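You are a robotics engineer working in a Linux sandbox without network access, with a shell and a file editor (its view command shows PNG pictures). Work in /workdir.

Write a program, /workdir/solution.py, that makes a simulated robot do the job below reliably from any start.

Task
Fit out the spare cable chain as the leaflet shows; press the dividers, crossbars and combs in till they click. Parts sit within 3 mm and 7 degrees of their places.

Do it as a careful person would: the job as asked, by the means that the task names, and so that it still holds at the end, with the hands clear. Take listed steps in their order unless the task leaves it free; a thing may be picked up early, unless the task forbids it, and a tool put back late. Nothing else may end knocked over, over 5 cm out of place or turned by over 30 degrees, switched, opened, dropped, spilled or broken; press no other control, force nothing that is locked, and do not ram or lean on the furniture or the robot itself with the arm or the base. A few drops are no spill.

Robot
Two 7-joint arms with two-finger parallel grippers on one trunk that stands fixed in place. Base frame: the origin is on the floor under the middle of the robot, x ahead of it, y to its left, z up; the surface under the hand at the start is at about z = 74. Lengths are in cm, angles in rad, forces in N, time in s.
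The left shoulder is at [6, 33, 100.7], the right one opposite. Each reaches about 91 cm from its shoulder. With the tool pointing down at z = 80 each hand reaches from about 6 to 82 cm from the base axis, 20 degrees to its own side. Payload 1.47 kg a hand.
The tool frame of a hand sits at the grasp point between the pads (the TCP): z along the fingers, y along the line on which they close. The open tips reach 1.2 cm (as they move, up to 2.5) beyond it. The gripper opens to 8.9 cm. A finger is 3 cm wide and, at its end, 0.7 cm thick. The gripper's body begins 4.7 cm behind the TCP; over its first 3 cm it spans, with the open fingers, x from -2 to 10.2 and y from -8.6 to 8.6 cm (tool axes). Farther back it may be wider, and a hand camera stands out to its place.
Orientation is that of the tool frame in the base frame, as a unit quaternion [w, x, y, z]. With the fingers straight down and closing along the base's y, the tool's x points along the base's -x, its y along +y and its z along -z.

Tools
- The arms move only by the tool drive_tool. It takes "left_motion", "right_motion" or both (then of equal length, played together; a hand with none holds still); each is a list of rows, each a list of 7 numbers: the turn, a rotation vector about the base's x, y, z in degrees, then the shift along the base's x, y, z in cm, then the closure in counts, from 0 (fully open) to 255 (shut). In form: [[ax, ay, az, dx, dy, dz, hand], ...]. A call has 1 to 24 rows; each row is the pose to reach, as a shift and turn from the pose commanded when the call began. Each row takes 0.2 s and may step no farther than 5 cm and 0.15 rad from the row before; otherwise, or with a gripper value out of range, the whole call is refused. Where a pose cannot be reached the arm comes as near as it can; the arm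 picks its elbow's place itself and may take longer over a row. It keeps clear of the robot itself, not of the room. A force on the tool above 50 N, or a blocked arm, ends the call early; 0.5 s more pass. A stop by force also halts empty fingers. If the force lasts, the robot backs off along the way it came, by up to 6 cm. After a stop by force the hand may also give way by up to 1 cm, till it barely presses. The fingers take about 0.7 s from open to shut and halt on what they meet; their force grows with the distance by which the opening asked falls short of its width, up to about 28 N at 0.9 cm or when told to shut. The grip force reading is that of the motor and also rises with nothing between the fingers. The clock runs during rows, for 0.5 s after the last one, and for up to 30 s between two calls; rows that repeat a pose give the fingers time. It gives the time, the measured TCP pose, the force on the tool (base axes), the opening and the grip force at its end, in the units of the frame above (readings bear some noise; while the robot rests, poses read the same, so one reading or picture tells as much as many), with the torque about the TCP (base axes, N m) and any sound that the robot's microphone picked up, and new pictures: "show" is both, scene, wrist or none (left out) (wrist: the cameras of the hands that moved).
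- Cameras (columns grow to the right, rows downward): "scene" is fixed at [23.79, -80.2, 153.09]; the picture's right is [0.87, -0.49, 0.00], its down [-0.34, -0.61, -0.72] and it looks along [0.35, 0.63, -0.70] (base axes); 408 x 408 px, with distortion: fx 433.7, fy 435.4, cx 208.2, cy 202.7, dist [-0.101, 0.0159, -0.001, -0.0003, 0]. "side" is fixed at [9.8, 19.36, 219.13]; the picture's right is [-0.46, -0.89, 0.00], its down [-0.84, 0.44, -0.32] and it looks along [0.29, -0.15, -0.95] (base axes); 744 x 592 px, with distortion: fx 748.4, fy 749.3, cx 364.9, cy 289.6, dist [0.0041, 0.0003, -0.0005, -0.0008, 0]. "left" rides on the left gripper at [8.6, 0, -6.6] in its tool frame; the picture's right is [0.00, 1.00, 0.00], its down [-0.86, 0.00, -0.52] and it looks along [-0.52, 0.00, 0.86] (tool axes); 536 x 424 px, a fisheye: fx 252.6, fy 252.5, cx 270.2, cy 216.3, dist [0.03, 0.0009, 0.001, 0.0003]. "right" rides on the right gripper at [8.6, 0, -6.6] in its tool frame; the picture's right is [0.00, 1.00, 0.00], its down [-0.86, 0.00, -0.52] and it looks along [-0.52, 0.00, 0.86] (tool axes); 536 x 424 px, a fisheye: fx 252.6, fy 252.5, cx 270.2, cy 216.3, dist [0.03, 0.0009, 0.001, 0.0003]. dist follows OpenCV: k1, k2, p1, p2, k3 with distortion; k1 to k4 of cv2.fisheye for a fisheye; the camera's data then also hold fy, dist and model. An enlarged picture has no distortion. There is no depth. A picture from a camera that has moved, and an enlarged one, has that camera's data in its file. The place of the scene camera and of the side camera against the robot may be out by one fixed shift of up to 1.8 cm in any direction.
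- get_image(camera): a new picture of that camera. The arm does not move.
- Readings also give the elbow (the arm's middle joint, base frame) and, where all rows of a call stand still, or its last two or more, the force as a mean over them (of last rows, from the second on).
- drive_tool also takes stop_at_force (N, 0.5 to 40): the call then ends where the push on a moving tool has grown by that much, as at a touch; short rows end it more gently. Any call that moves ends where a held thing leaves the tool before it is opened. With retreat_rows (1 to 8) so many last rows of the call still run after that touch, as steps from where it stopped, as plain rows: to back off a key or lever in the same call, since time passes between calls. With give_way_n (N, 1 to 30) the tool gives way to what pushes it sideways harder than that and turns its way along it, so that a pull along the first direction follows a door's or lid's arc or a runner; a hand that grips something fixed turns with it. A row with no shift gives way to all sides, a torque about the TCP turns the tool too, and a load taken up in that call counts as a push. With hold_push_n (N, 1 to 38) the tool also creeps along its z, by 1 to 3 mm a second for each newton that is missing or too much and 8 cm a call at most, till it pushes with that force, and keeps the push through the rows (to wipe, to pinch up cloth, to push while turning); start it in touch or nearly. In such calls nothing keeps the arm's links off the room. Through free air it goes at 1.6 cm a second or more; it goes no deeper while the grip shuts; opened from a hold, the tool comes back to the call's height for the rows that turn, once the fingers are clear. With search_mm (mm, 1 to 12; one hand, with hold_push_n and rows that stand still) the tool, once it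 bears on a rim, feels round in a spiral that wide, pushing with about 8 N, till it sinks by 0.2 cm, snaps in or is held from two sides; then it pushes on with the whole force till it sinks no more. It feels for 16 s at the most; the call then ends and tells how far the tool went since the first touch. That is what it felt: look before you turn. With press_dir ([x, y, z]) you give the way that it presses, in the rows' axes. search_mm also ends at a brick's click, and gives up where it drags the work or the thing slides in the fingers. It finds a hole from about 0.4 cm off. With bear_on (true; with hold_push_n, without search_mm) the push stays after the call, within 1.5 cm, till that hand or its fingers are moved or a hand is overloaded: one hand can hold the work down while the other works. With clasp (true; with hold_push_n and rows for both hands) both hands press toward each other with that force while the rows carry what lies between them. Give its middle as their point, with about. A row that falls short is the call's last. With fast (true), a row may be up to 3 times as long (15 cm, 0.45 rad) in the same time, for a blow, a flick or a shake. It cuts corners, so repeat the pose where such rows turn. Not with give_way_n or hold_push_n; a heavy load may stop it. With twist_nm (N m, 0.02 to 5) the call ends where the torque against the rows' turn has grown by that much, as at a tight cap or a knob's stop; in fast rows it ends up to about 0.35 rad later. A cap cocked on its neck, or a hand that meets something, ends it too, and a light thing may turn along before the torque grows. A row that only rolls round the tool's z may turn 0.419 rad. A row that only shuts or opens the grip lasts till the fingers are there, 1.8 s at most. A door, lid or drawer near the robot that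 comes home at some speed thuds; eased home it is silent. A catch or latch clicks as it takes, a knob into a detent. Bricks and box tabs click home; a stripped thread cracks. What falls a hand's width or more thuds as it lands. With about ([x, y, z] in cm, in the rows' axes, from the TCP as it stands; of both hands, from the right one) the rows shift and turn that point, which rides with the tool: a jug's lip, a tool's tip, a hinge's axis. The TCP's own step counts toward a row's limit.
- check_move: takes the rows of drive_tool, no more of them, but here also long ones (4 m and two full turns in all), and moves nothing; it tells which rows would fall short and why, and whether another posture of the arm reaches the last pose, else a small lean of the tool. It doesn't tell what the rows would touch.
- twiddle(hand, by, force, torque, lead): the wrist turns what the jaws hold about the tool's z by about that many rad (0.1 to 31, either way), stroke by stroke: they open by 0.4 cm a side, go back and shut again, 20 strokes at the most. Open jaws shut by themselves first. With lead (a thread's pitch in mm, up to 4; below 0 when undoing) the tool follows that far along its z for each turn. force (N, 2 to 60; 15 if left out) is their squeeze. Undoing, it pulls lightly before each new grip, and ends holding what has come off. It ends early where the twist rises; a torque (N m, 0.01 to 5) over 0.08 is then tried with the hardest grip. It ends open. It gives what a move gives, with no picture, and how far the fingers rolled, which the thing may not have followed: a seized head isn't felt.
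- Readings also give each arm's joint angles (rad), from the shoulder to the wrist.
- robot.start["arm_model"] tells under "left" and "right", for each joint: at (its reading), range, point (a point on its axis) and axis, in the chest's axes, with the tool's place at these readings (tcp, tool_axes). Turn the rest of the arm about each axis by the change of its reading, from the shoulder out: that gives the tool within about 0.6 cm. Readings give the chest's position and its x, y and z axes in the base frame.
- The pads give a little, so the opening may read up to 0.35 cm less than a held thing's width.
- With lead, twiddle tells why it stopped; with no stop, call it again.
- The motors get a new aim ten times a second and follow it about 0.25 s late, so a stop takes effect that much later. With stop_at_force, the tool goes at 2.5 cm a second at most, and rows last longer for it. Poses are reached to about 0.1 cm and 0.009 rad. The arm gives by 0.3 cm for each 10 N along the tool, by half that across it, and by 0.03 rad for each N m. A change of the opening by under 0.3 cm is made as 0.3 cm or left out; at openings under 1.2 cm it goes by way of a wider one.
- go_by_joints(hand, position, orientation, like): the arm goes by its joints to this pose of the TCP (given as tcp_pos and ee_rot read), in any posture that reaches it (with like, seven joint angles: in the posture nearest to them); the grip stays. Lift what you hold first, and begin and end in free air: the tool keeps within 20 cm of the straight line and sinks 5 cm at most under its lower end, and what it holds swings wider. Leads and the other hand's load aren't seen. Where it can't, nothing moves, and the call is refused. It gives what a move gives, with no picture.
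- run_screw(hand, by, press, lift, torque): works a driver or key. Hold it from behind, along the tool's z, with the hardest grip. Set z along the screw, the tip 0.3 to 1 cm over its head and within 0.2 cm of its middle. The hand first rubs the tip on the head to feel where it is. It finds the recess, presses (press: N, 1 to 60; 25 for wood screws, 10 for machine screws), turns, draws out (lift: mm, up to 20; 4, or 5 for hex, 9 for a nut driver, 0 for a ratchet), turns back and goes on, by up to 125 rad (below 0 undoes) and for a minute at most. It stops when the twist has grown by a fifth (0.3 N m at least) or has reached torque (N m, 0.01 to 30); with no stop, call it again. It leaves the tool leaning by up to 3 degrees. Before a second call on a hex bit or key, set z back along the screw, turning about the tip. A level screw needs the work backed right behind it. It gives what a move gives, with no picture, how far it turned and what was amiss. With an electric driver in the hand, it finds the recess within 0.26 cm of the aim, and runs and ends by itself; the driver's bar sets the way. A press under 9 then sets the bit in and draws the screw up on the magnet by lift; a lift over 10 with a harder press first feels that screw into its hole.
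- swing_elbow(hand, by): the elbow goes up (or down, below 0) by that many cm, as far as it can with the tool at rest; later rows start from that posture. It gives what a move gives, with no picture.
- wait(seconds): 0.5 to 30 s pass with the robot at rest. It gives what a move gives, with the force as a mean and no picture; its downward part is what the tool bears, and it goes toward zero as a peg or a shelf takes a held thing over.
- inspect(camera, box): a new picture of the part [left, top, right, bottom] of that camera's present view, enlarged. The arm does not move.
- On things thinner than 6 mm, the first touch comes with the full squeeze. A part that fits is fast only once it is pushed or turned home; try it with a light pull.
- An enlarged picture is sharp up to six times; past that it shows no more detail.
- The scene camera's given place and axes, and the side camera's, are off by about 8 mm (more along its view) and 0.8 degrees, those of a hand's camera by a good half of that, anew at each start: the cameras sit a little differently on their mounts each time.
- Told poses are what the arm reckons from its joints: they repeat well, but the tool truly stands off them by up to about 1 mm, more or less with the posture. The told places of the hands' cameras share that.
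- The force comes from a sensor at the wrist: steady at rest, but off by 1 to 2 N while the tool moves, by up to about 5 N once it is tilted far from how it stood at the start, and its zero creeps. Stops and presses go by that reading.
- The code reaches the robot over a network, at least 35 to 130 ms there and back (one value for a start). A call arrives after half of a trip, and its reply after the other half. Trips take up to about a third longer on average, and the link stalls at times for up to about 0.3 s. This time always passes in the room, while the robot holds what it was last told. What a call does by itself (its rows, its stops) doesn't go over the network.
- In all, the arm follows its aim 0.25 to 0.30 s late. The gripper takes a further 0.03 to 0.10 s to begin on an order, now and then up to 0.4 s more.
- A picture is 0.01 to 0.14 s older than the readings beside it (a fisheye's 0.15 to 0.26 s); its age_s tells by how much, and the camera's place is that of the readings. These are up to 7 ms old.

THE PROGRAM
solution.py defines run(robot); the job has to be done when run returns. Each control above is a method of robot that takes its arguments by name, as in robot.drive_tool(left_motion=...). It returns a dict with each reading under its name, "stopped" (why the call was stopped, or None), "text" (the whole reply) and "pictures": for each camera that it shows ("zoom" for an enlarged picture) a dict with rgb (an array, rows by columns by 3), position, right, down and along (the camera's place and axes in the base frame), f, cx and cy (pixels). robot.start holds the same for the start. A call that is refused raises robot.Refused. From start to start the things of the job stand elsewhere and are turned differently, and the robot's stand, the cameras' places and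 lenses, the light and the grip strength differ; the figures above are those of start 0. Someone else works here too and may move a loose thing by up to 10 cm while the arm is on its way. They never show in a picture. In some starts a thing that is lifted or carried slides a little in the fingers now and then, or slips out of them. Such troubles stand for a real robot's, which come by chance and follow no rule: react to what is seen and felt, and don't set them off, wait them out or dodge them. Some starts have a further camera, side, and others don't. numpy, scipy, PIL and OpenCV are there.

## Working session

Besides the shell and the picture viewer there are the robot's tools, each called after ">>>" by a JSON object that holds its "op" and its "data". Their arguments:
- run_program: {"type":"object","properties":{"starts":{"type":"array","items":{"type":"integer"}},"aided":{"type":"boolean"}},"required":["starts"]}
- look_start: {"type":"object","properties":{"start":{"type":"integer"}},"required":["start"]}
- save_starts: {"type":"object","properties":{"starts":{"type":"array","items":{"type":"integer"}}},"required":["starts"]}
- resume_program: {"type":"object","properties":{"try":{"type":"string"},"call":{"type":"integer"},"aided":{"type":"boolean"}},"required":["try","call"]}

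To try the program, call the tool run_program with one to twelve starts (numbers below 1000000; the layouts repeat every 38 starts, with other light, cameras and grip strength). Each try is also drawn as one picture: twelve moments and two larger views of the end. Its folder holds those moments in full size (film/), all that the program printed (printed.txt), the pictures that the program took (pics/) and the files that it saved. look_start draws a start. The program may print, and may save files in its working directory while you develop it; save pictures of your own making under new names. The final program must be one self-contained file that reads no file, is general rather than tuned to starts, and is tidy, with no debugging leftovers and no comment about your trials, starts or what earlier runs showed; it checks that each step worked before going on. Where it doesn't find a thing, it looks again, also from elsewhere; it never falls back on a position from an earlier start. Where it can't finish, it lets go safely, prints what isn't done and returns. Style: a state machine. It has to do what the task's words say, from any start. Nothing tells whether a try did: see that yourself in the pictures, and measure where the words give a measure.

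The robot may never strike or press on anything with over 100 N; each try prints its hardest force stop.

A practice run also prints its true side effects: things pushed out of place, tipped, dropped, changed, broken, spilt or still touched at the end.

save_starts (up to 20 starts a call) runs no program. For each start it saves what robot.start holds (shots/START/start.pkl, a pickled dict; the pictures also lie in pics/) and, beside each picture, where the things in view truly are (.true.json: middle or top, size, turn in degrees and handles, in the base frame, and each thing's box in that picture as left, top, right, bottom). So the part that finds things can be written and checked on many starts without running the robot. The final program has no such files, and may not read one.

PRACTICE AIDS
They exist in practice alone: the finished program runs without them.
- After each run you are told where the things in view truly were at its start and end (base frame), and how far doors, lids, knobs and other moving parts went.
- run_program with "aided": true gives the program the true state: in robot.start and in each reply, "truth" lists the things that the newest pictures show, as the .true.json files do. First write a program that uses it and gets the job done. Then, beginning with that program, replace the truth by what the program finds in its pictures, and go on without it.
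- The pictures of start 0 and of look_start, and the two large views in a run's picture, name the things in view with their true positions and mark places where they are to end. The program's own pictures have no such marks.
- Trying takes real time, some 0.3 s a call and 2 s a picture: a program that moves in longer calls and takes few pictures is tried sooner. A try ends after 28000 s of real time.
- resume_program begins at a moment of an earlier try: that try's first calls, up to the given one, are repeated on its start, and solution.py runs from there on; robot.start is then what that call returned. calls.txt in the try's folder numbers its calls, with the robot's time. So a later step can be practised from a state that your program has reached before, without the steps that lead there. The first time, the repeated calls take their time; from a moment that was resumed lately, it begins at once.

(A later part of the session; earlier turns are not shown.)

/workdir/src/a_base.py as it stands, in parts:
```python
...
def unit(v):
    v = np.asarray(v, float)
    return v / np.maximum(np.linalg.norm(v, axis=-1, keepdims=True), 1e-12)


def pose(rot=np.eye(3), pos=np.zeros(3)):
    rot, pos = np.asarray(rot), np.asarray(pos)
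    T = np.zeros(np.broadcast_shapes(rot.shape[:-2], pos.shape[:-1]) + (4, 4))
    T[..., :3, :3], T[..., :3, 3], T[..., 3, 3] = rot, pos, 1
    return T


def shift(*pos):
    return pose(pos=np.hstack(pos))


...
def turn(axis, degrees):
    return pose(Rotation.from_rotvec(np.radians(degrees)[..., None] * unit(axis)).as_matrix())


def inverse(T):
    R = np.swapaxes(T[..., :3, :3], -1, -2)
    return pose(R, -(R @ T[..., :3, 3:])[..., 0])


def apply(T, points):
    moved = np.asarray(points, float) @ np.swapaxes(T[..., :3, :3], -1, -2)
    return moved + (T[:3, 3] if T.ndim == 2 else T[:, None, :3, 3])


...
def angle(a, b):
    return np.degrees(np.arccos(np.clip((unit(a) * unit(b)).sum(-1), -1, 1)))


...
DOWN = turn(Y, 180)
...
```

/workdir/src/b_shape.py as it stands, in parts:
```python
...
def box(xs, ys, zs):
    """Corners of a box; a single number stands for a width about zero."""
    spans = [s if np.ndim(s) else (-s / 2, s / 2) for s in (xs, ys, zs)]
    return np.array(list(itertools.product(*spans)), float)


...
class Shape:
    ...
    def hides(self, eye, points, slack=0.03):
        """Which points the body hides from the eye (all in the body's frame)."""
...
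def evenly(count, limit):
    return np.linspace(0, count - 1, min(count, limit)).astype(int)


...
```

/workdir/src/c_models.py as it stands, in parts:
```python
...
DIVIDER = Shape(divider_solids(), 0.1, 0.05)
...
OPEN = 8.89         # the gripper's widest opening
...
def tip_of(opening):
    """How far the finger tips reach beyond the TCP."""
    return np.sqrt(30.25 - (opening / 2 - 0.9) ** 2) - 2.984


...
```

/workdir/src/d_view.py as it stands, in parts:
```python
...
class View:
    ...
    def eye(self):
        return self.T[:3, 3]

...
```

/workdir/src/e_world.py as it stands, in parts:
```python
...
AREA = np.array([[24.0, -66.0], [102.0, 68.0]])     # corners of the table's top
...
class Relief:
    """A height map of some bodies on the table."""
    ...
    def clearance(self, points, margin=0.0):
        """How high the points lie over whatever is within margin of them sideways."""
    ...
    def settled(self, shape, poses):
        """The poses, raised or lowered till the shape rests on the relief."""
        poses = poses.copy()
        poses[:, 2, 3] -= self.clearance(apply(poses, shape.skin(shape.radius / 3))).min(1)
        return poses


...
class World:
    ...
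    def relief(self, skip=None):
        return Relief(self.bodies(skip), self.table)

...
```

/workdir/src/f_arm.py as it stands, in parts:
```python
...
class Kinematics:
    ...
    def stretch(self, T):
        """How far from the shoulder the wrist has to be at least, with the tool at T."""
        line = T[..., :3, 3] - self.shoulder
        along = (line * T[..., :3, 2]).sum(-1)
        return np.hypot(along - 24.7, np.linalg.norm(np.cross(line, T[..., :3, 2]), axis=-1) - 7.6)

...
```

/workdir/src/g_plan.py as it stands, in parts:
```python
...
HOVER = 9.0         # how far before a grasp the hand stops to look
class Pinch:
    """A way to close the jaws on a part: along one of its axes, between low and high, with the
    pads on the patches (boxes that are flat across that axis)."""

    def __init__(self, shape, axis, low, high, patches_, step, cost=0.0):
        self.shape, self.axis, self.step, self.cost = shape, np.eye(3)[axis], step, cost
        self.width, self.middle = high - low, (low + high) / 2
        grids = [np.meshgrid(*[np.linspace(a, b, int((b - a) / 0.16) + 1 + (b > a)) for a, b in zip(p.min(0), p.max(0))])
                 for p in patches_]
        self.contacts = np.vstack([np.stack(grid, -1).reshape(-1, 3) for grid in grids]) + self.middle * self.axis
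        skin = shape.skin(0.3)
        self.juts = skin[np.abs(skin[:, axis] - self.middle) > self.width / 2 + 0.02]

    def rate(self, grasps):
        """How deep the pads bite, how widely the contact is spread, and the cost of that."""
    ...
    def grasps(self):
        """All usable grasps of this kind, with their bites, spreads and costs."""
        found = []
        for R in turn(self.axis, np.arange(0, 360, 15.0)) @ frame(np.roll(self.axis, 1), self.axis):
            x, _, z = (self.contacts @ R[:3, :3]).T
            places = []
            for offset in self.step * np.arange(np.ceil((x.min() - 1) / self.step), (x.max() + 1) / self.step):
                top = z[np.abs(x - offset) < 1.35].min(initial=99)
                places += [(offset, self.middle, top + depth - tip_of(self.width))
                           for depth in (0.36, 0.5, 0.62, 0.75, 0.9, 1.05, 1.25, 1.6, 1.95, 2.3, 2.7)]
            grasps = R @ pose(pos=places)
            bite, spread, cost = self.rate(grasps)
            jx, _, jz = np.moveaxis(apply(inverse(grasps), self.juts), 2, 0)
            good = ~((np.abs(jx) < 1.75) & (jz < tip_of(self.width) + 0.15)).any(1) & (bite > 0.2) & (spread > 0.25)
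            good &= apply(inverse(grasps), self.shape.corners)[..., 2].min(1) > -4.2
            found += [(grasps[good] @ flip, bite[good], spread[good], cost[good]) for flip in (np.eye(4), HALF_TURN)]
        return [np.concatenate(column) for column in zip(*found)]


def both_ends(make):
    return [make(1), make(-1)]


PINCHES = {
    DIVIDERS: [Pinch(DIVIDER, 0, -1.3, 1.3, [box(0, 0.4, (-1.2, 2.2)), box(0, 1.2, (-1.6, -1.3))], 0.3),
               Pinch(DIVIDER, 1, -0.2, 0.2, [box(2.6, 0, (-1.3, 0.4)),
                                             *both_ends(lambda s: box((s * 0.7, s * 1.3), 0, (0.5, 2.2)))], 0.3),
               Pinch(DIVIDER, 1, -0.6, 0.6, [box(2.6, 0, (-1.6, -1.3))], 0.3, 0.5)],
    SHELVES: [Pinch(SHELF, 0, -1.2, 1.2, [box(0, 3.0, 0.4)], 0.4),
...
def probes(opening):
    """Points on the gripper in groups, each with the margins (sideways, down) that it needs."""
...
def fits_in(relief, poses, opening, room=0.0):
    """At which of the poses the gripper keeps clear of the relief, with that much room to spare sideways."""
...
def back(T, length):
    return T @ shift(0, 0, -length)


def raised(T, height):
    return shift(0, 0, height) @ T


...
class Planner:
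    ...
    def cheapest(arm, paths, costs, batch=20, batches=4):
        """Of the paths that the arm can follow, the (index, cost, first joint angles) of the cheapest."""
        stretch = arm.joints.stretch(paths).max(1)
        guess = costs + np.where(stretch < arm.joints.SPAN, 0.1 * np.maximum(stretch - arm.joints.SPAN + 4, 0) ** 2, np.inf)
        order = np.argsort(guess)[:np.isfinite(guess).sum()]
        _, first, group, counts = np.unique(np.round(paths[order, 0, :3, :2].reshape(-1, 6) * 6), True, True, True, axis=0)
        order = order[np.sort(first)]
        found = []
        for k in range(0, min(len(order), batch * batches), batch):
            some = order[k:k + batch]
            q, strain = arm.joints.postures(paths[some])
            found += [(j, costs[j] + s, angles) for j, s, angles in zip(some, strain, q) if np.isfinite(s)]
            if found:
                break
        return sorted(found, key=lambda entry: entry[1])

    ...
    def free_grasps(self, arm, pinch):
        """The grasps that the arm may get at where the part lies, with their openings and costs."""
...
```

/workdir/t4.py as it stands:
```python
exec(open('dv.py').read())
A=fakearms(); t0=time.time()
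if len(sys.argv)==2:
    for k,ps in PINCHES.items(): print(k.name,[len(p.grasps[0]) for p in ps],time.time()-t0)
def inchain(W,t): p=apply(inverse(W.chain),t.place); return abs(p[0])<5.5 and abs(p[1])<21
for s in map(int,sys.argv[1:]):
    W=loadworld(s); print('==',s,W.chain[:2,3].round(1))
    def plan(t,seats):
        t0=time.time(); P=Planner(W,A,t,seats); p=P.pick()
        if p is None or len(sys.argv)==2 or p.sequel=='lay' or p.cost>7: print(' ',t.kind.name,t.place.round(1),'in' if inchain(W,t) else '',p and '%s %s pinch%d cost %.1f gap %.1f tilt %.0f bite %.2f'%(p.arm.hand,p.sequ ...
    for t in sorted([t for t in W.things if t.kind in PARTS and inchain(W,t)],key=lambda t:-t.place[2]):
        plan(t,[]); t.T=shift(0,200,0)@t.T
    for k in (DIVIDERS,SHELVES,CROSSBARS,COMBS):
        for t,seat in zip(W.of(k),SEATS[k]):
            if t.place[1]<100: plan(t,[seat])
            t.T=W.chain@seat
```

View /workdir/v/a.png

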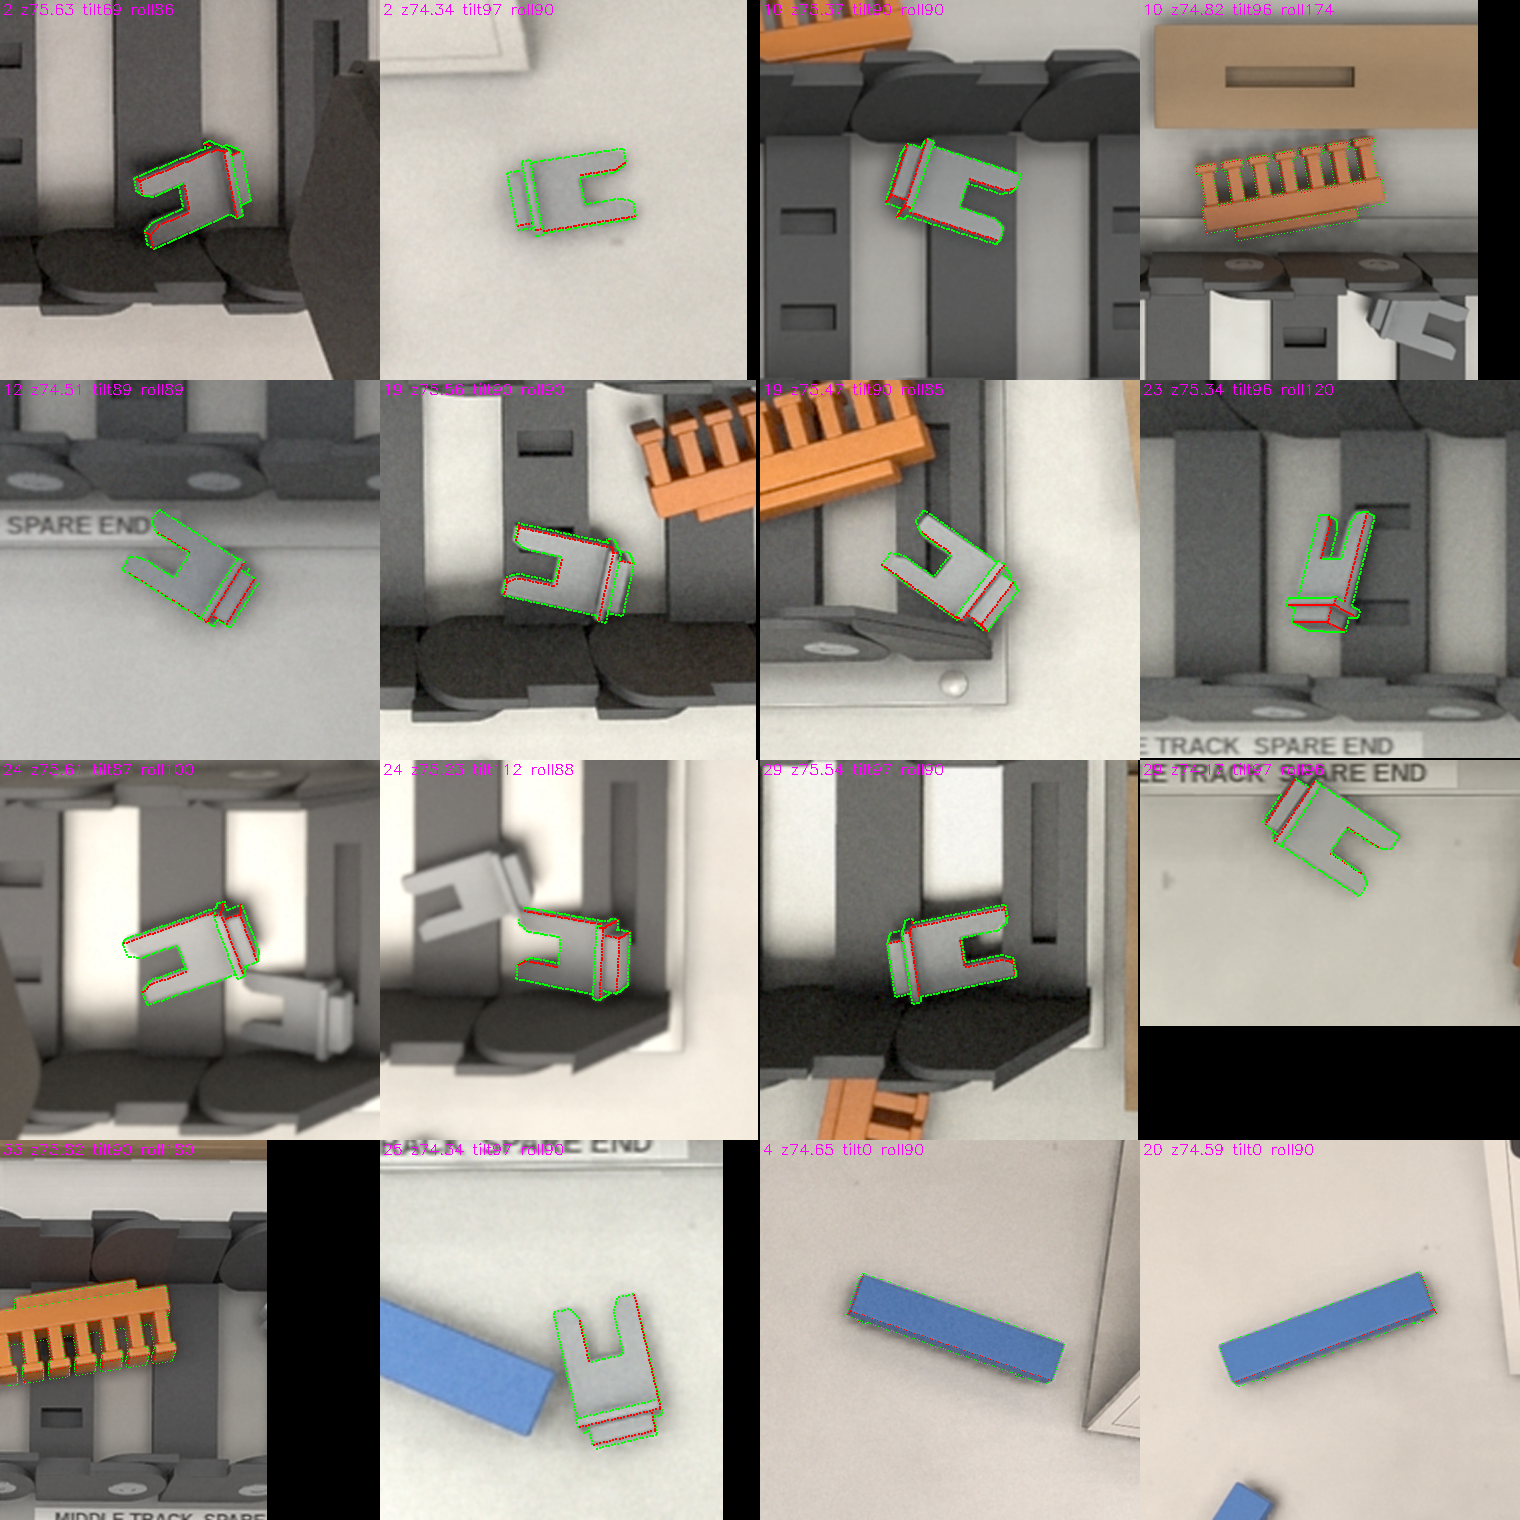

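```bash
cd /workdir && python - <<'E'
s=open('src/g_plan.py').read()
s=s.replace("""               Pinch(DIVIDER, 1, -0.6, 0.6, [box(2.6, 0, (-1.6, -1.3))], 0.3, 0.5)],""","""               Pinch(DIVIDER, 1, -0.6, 0.6, [box(2.6, 0, (-1.6, -1.3))], 0.3, 0.5),
               Pinch(DIVIDER, 2, -2.2, 2.2, both_ends(lambda s: box((s * 0.76, s * 0.9), 0.4, 0)), 0.25, 0.3, 0.7)],""")
s=s.replace("""    pads on the patches (boxes that are flat across that axis).\"\"\"

    def __init__(self, shape, axis, low, high, patches_, step, cost=0.0):
        self.shape, self.axis, self.step, self.cost = shape, np.eye(3)[axis], step, cost
""","""    pads on the patches (boxes that are flat across that axis), in contact over at least that spread.\"\"\"

    def __init__(self, shape, axis, low, high, patches_, step, cost=0.0, spread=0.25):
        self.shape, self.axis, self.step, self.cost, self.spread = shape, np.eye(3)[axis], step, cost, spread
""").replace("(bite > 0.2) & (spread > 0.25)","(bite > 0.12) & (spread > self.spread)").replace("for depth in (0.36, 0.5,","for depth in (0.26, 0.36, 0.5,")
s=s.replace("_, first, group, counts = np.unique(np.round(paths[order, 0, :3, :2].reshape(-1, 6) * 6), True, True, True, axis=0)","first = np.unique(np.round(paths[order, 0, :3, :2].reshape(-1, 6) * 6), True, axis=0)[1]")
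s+='''
    def laying(self, arm, grasp):
        """Where the arm lays the part aside: the part's pose there and the joint angles above it, or None."""
        shape, table = self.kind.shape, self.world.table
        spots = np.array([[x, y, table] for x in np.arange(34, 72, 2.0) for y in np.arange(-44, 45, 2.0)])
        ring = turn(Z, np.arange(0, 360, 10.0))[:, :3, 0]
        crowding = sum((self.relief.clearance(spots[:, None] + ring * r, 0.75) < -0.2).any(1) * weight
                       for r, weight in ((0, 99), (1.4, 99), (2.8, 99), (shape.radius - 1, 99), (shape.radius + 0.4, 99),
                                         (shape.radius + 1.8, 5), (shape.radius + 3.2, 2), (shape.radius + 4.6, 1)))
        costs = crowding + 0.06 * np.linalg.norm((spots - [40, 0, table]) * [1, 1.3, 0], axis=1)
        for rests in (self.kind.rests, [self.thing.T * np.pad(np.ones((3, 3)), (0, 1)) + np.diag([0, 0, 0, 1])]):
            turns = turn(Z, np.arange(0, 360, 30.0))[:, None, None] @ np.array(rests)[:, None] @ shape.alike
            odds = np.broadcast_to(np.arange(len(rests))[:, None] * 3.0, turns.shape[:3]).ravel()
            turns = turns.reshape(-1, 4, 4)
            for k in np.argsort(costs)[:min(12, (costs < 99).sum()):3]:
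                parts = self.relief.settled(shape, shift(spots[k]) @ turns)
                drop = np.full(len(parts), np.inf)
                for height in (1.2, 0.8, 0.5, 0.25, 0.1, 0.03):
                    drop[fits_in(self.relief, raised(parts, height) @ grasp, arm.pinch.width)
                         & fits_in(self.relief, raised(parts, height) @ grasp, arm.pinch.width + 1.0)] = height
                parts[:, 2, 3] += np.minimum(drop, 2)
                tools = parts @ grasp
                paths = np.stack([self.over(arm, tools), tools, back(tools, 4)], 1)
                for j, _, q in self.cheapest(arm, paths, odds + 5 * drop + 0.02 * angle(tools[:, :3, 2], -Z))[:1]:
                    return parts[j], q
        return None

    def lookout(self, arm, point, points, distance=26.0):
        """Two poses side by side from which the arm's camera sees the points well, with the joint angles
        and the cost; or None."""
        sights = np.concatenate([[np.eye(4)]] + [turn(Z, np.arange(0, 360, 45.0)) @ turn(Y, lean) for lean in (18, 35, 50)])
        bodies = self.world.bodies(self.thing, point, 12)
        hidden = [np.any([shape.hides(apply(inverse(T), point + distance * sight[:3, 2]), apply(inverse(T), points), 0.3)
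                          for shape, T in bodies] + [np.zeros(len(points), bool)], axis=0).mean() for sight in sights]
        cameras = (shift(point) @ sights @ shift(0, 0, distance))[:, None] @ turn(Z, np.arange(0, 360, 45.0)) @ DOWN
        tools = (cameras @ turn(X, -17) @ inverse(arm.mount)).reshape(-1, 4, 4)
        paths = np.stack([tools @ shift(0, s, 0) for s in (-4.5, 4.5)], 1)
        paths[..., 2, 3] += np.maximum(self.height - 1 - paths[..., 2, 3].min(1, keepdims=True), 0)
        costs = np.repeat(8 * np.array(hidden) + 0.03 * angle(sights[:, :3, 2], Z), 8) + 0.01 * angle(tools[:, :3, 2], -Z)
        for side in paths.transpose(1, 0, 2, 3):
            costs[~fits_in(self.relief, raised(side, -2), OPEN, 1.0)] = np.inf
        for k, cost, q in self.cheapest(arm, paths, costs)[:1]:
            return paths[k], q, cost
        return None

    def draggings(self, arm):
        """Poses in which the arm's shut finger tips bear on top of the part, with their costs."""
        shape, T = self.kind.shape, self.thing.T
        own = Relief([(shape, T)], self.world.table - 5)
        skin = apply(T, shape.skin(0.7))
        spots = skin[(own.clearance(skin) > -0.1) & (np.linalg.norm(skin - apply(T, shape.middle), axis=1) < 0.6 * shape.radius)]
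        spots = spots[evenly(len(spots), 12)]
        outward = unit((self.thing.place - arm.joints.shoulder) * [1, 1, 0])
        leans = np.concatenate([turn(np.cross(outward, Z), np.array([0, 15, 30, 45, 60]))]
                               + [turn(np.cross(way, Z), [15]) for way in turn(Z, [90, 180, 270])[:, :3, :3] @ outward])
        turns = (leans[:, None] @ turn(Z, np.arange(0, 360, 22.5)) @ DOWN).reshape(-1, 4, 4)
        tools = (pose(pos=spots)[:, None] @ turns @ shift(0, 0, -tip_of(0))).reshape(-1, 4, 4)
        tips = apply(tools, probes(0)[2][0])
        over = own.clearance(tips)
        tools[:, 2, 3] -= over.min(1)
        touching = over < over.min(1, keepdims=True) + 0.08
        centre = (tips * touching[..., None]).sum(1) / touching.sum(1)[:, None]
        costs = (np.linalg.norm((centre - apply(T, shape.middle))[:, :2], axis=1) + 0.02 * angle(tools[:, :3, 2], -Z)
                 + 2 / touching.sum(1))
        good = (arm.joints.stretch(tools) < arm.joints.SPAN) & (over.min(1) < 2)
        good[good] = fits_in(self.relief, raised(tools[good], -0.1), 0)
        return tools[good], costs[good]

    def drag(self):
        """A way to slide the part, under a finger tip, to where it can be picked up: (arm, tool pose,
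        shift, joint angles), or None."""
        shape, start = self.kind.shape, self.thing.T
        points = apply(start, shape.skin(0.4))
        sunk = np.minimum(self.relief.clearance(points, 0.15), 0)
        ends = []
        for way in turn(Z, np.arange(0, 360, 22.5))[:, :3, 0]:
            for length in np.arange(0.5, 24.1, 0.5):
                moved = points + length * way
                inside = (moved[:, :2] > AREA[0] + 6).all() and (moved[:, :2] < AREA[1] - 9).all()
                if not inside or np.percentile(self.relief.clearance(moved) - sunk, 1) < -0.2:
                    break
                if length in (1, 2, 3, 4.5, 6, 9, 12, 16, 20, 24):
                    ends.append(length * way)
        rated = []
        for way in sorted(ends, key=np.linalg.norm):
            if rated and 0.15 * np.linalg.norm(way) + 2 > min(rated, key=lambda r: r[0])[0]:
                break
            self.thing.T = self.relief.settled(shape, (shift(way) @ start)[None])[0]
            self.thing.T[2, 3] = min(self.thing.T[2, 3], start[2, 3])
            ease = min((firmness + extra + 0.3 * np.maximum(arm.joints.stretch(self.thing.T @ grasps) - 58, 0)).min(initial=30)
                       for arm in self.arms for pinch in PINCHES[self.kind]
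                       for grasps, _, firmness, extra, _ in [self.free_grasps(arm, pinch)])
            openness = self.relief.clearance(apply(self.thing.T, shape.skin(1.0)), 3.0).clip(None, 0).mean()
            rated.append((ease + 0.15 * np.linalg.norm(way) * (1 if ease < 30 else -0.5) - openness, way))
        self.thing.T = start
        options = [(arm, *self.draggings(arm)) for arm in self.arms]
        for _, way in sorted(rated, key=lambda r: r[0])[:15]:
            found = []
            for arm, tools, costs in options:
                free = np.ones(len(tools), bool)
                for share in np.linspace(0, 1, int(np.linalg.norm(way)) + 2)[1:]:
                    free[free] = fits_in(self.relief, shift(share * way) @ tools[free], 0)
                tools, ends = tools[free], shift(way) @ tools[free]
                paths = np.stack([self.over(arm, back(tools, HOVER)), back(tools, HOVER), tools, ends, back(ends, 5)], 1)
                found += [(cost, arm, tools[k], q) for k, cost, q in self.cheapest(arm, paths, costs[free])[:1]]
            if found:
                _, arm, tool, q = min(found, key=lambda f: f[0])
                return arm, tool, way, q
        return None
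'''
open('src/g_plan.py','w').write(s)
s=open('t4.py').read()
s=s.replace("    for t in sorted([t","""        if p is None or p.cost>11.5:
            t0=time.time(); d=P.drag(); print('      drag',d and (d[0].hand,d[2].round(1),'tilt %.0f'%angle(d[1][:3,2],-Z)),'%.1fs'%(time.time()-t0))
    for t in sorted([t""")
open('t4.py','w').write(s)
E
(python t4.py 0 2 4 7 10 12 19 > o1.txt & python t4.py 20 23 24 25 29 33 > o2.txt; wait; cat o1.txt o2.txt | grep -v 'cost [789]\.' | cut -c1-250)
```

```text
== 0 [61.7 -0. ]
  divider [63.7 -3.3 75.7] in None 0.6s
      drag ('right', array([-2.,  0.,  0.]), 'tilt 15') 0.5s
== 2 [61.7 15. ]
  divider [58.4  1.5 75.6] in None 0.0s
      drag ('left', array([3., 0., 0.]), 'tilt 0') 0.7s
  divider [80.1 -7.3 74.3]  None 0.0s
      drag ('right', array([-3.2,  3.2,  0. ]), 'tilt 30') 0.9s
== 4 [56.4  5. ]
  crossbar [87.4 30.5 74.7]  None 0.0s
      drag ('left', array([-11.1,   4.6,   0. ]), 'tilt 30') 1.0s
== 7 [56.5 15. ]
  divider [ 76.7 -12.1  75.1]  left lay pinch0 cost 10.4 gap 1.3 tilt 49 bite 1.48 0.5s
== 10 [56.5  0.5]
  divider [59.3  0.9 75.4] in None 0.0s
      drag ('left', array([-2.8,  1.1,  0. ]), 'tilt 0') 0.5s
  comb [65.4  6.9 74.8]  None 0.0s
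      drag ('left', array([ 0., 16.,  0.]), 'tilt 0') 0.7s
== 12 [61.5  5.1]
  divider [53.2 -2.9 74.5]  None 0.0s
      drag ('left', array([-2.,  0.,  0.]), 'tilt 0') 1.1s
== 19 [ 56.5 -10.1]
  comb [ 58.3 -24.   75.8] in right lay pinch1 cost 13.6 gap 0.5 tilt 15 bite 0.24 0.1s
      drag ('right', array([-1.8,  0.8,  0. ]), 'tilt 15') 1.7s
  divider [ 53.6 -16.8  75.6] in None 0.0s
      drag ('right', array([3., 0., 0.]), 'tilt 0') 0.6s
  divider [ 53.6 -29.4  75.5] in right lay pinch0 cost 13.8 gap 0.5 tilt 5 bite 0.14 0.1s
      drag ('right', array([ 1.8, -0.8,  0. ]), 'tilt 0') 0.5s
  divider [ 64.2 -51.6  75.4]  right lay pinch0 cost 10.4 gap 1.3 tilt 27 bite 0.50 0.7s
== 20 [61.5 -5. ]
  comb [63.1  9.2 75.7] in left lay pinch1 cost 11.5 gap 0.5 tilt 0 bite 0.50 0.5s
      drag ('left', array([-0.9,  0.4,  0. ]), 'tilt 0') 1.4s
  divider [ 63.2 -21.4  75.5] in right lay pinch0 cost 11.1 gap 0.8 tilt 8 bite 0.38 0.5s
  crossbar [87.6 25.8 74.6]  None 0.0s
      drag ('left', array([-8.3, -3.4,  0. ]), 'tilt 45') 0.7s
== 23 [56.5  5. ]
  divider [56.3  0.7 75.3] in None 0.0s
      drag ('left', array([0.7, 0.7, 0. ]), 'tilt 0') 0.5s
  comb [67.6 20.7 75.6]  left lay pinch1 cost 10.1 gap 1.3 tilt 38 bite 1.13 0.4s
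== 24 [61.6 10. ]
  divider [58.3 -6.8 75.2] in None 0.0s
      drag ('right', array([3., 0., 0.]), 'tilt 0') 0.5s
  crossbar [85.9 42.7 74.6]  None 0.0s
      drag ('left', array([-12.,   0.,   0.]), 'tilt 30') 1.3s
  comb [ 88.  -25.7  74.5]  None 0.0s
      drag ('right', array([-9.,  0.,  0.]), 'tilt 45') 1.1s
== 25 [61.5 -5. ]
  divider [ 47.7 -10.   74.3]  left lay pinch3 cost 11.4 gap 1.3 tilt 7 bite 0.14 0.2s
== 29 [56.5 10.1]
  divider [53.4 -5.2 75.5] in None 0.0s
      drag ('right', array([2.8, 1.1, 0. ]), 'tilt 0') 0.7s
  divider [47.6  7.2 74.2]  None 0.0s
      drag ('left', array([-3.,  0.,  0.]), 'tilt 0') 0.8s
== 33 [61.7  5. ]
  comb [63.8 10.3 75.8] in None 0.0s
      drag ('left', array([-2.,  0.,  0.]), 'tilt 0') 2.2s
  divider [64.1 -0.7 75.7] in right lay pinch0 cost 11.7 gap 0.5 tilt 7 bite 0.24 0.1s
      drag ('right', array([-2.1, -2.1,  0. ]), 'tilt 0') 1.1s
  comb [85.1 36.1 74.6]  None 0.0s
      drag ('left', array([-9.,  0.,  0.]), 'tilt 30') 1.3s
```

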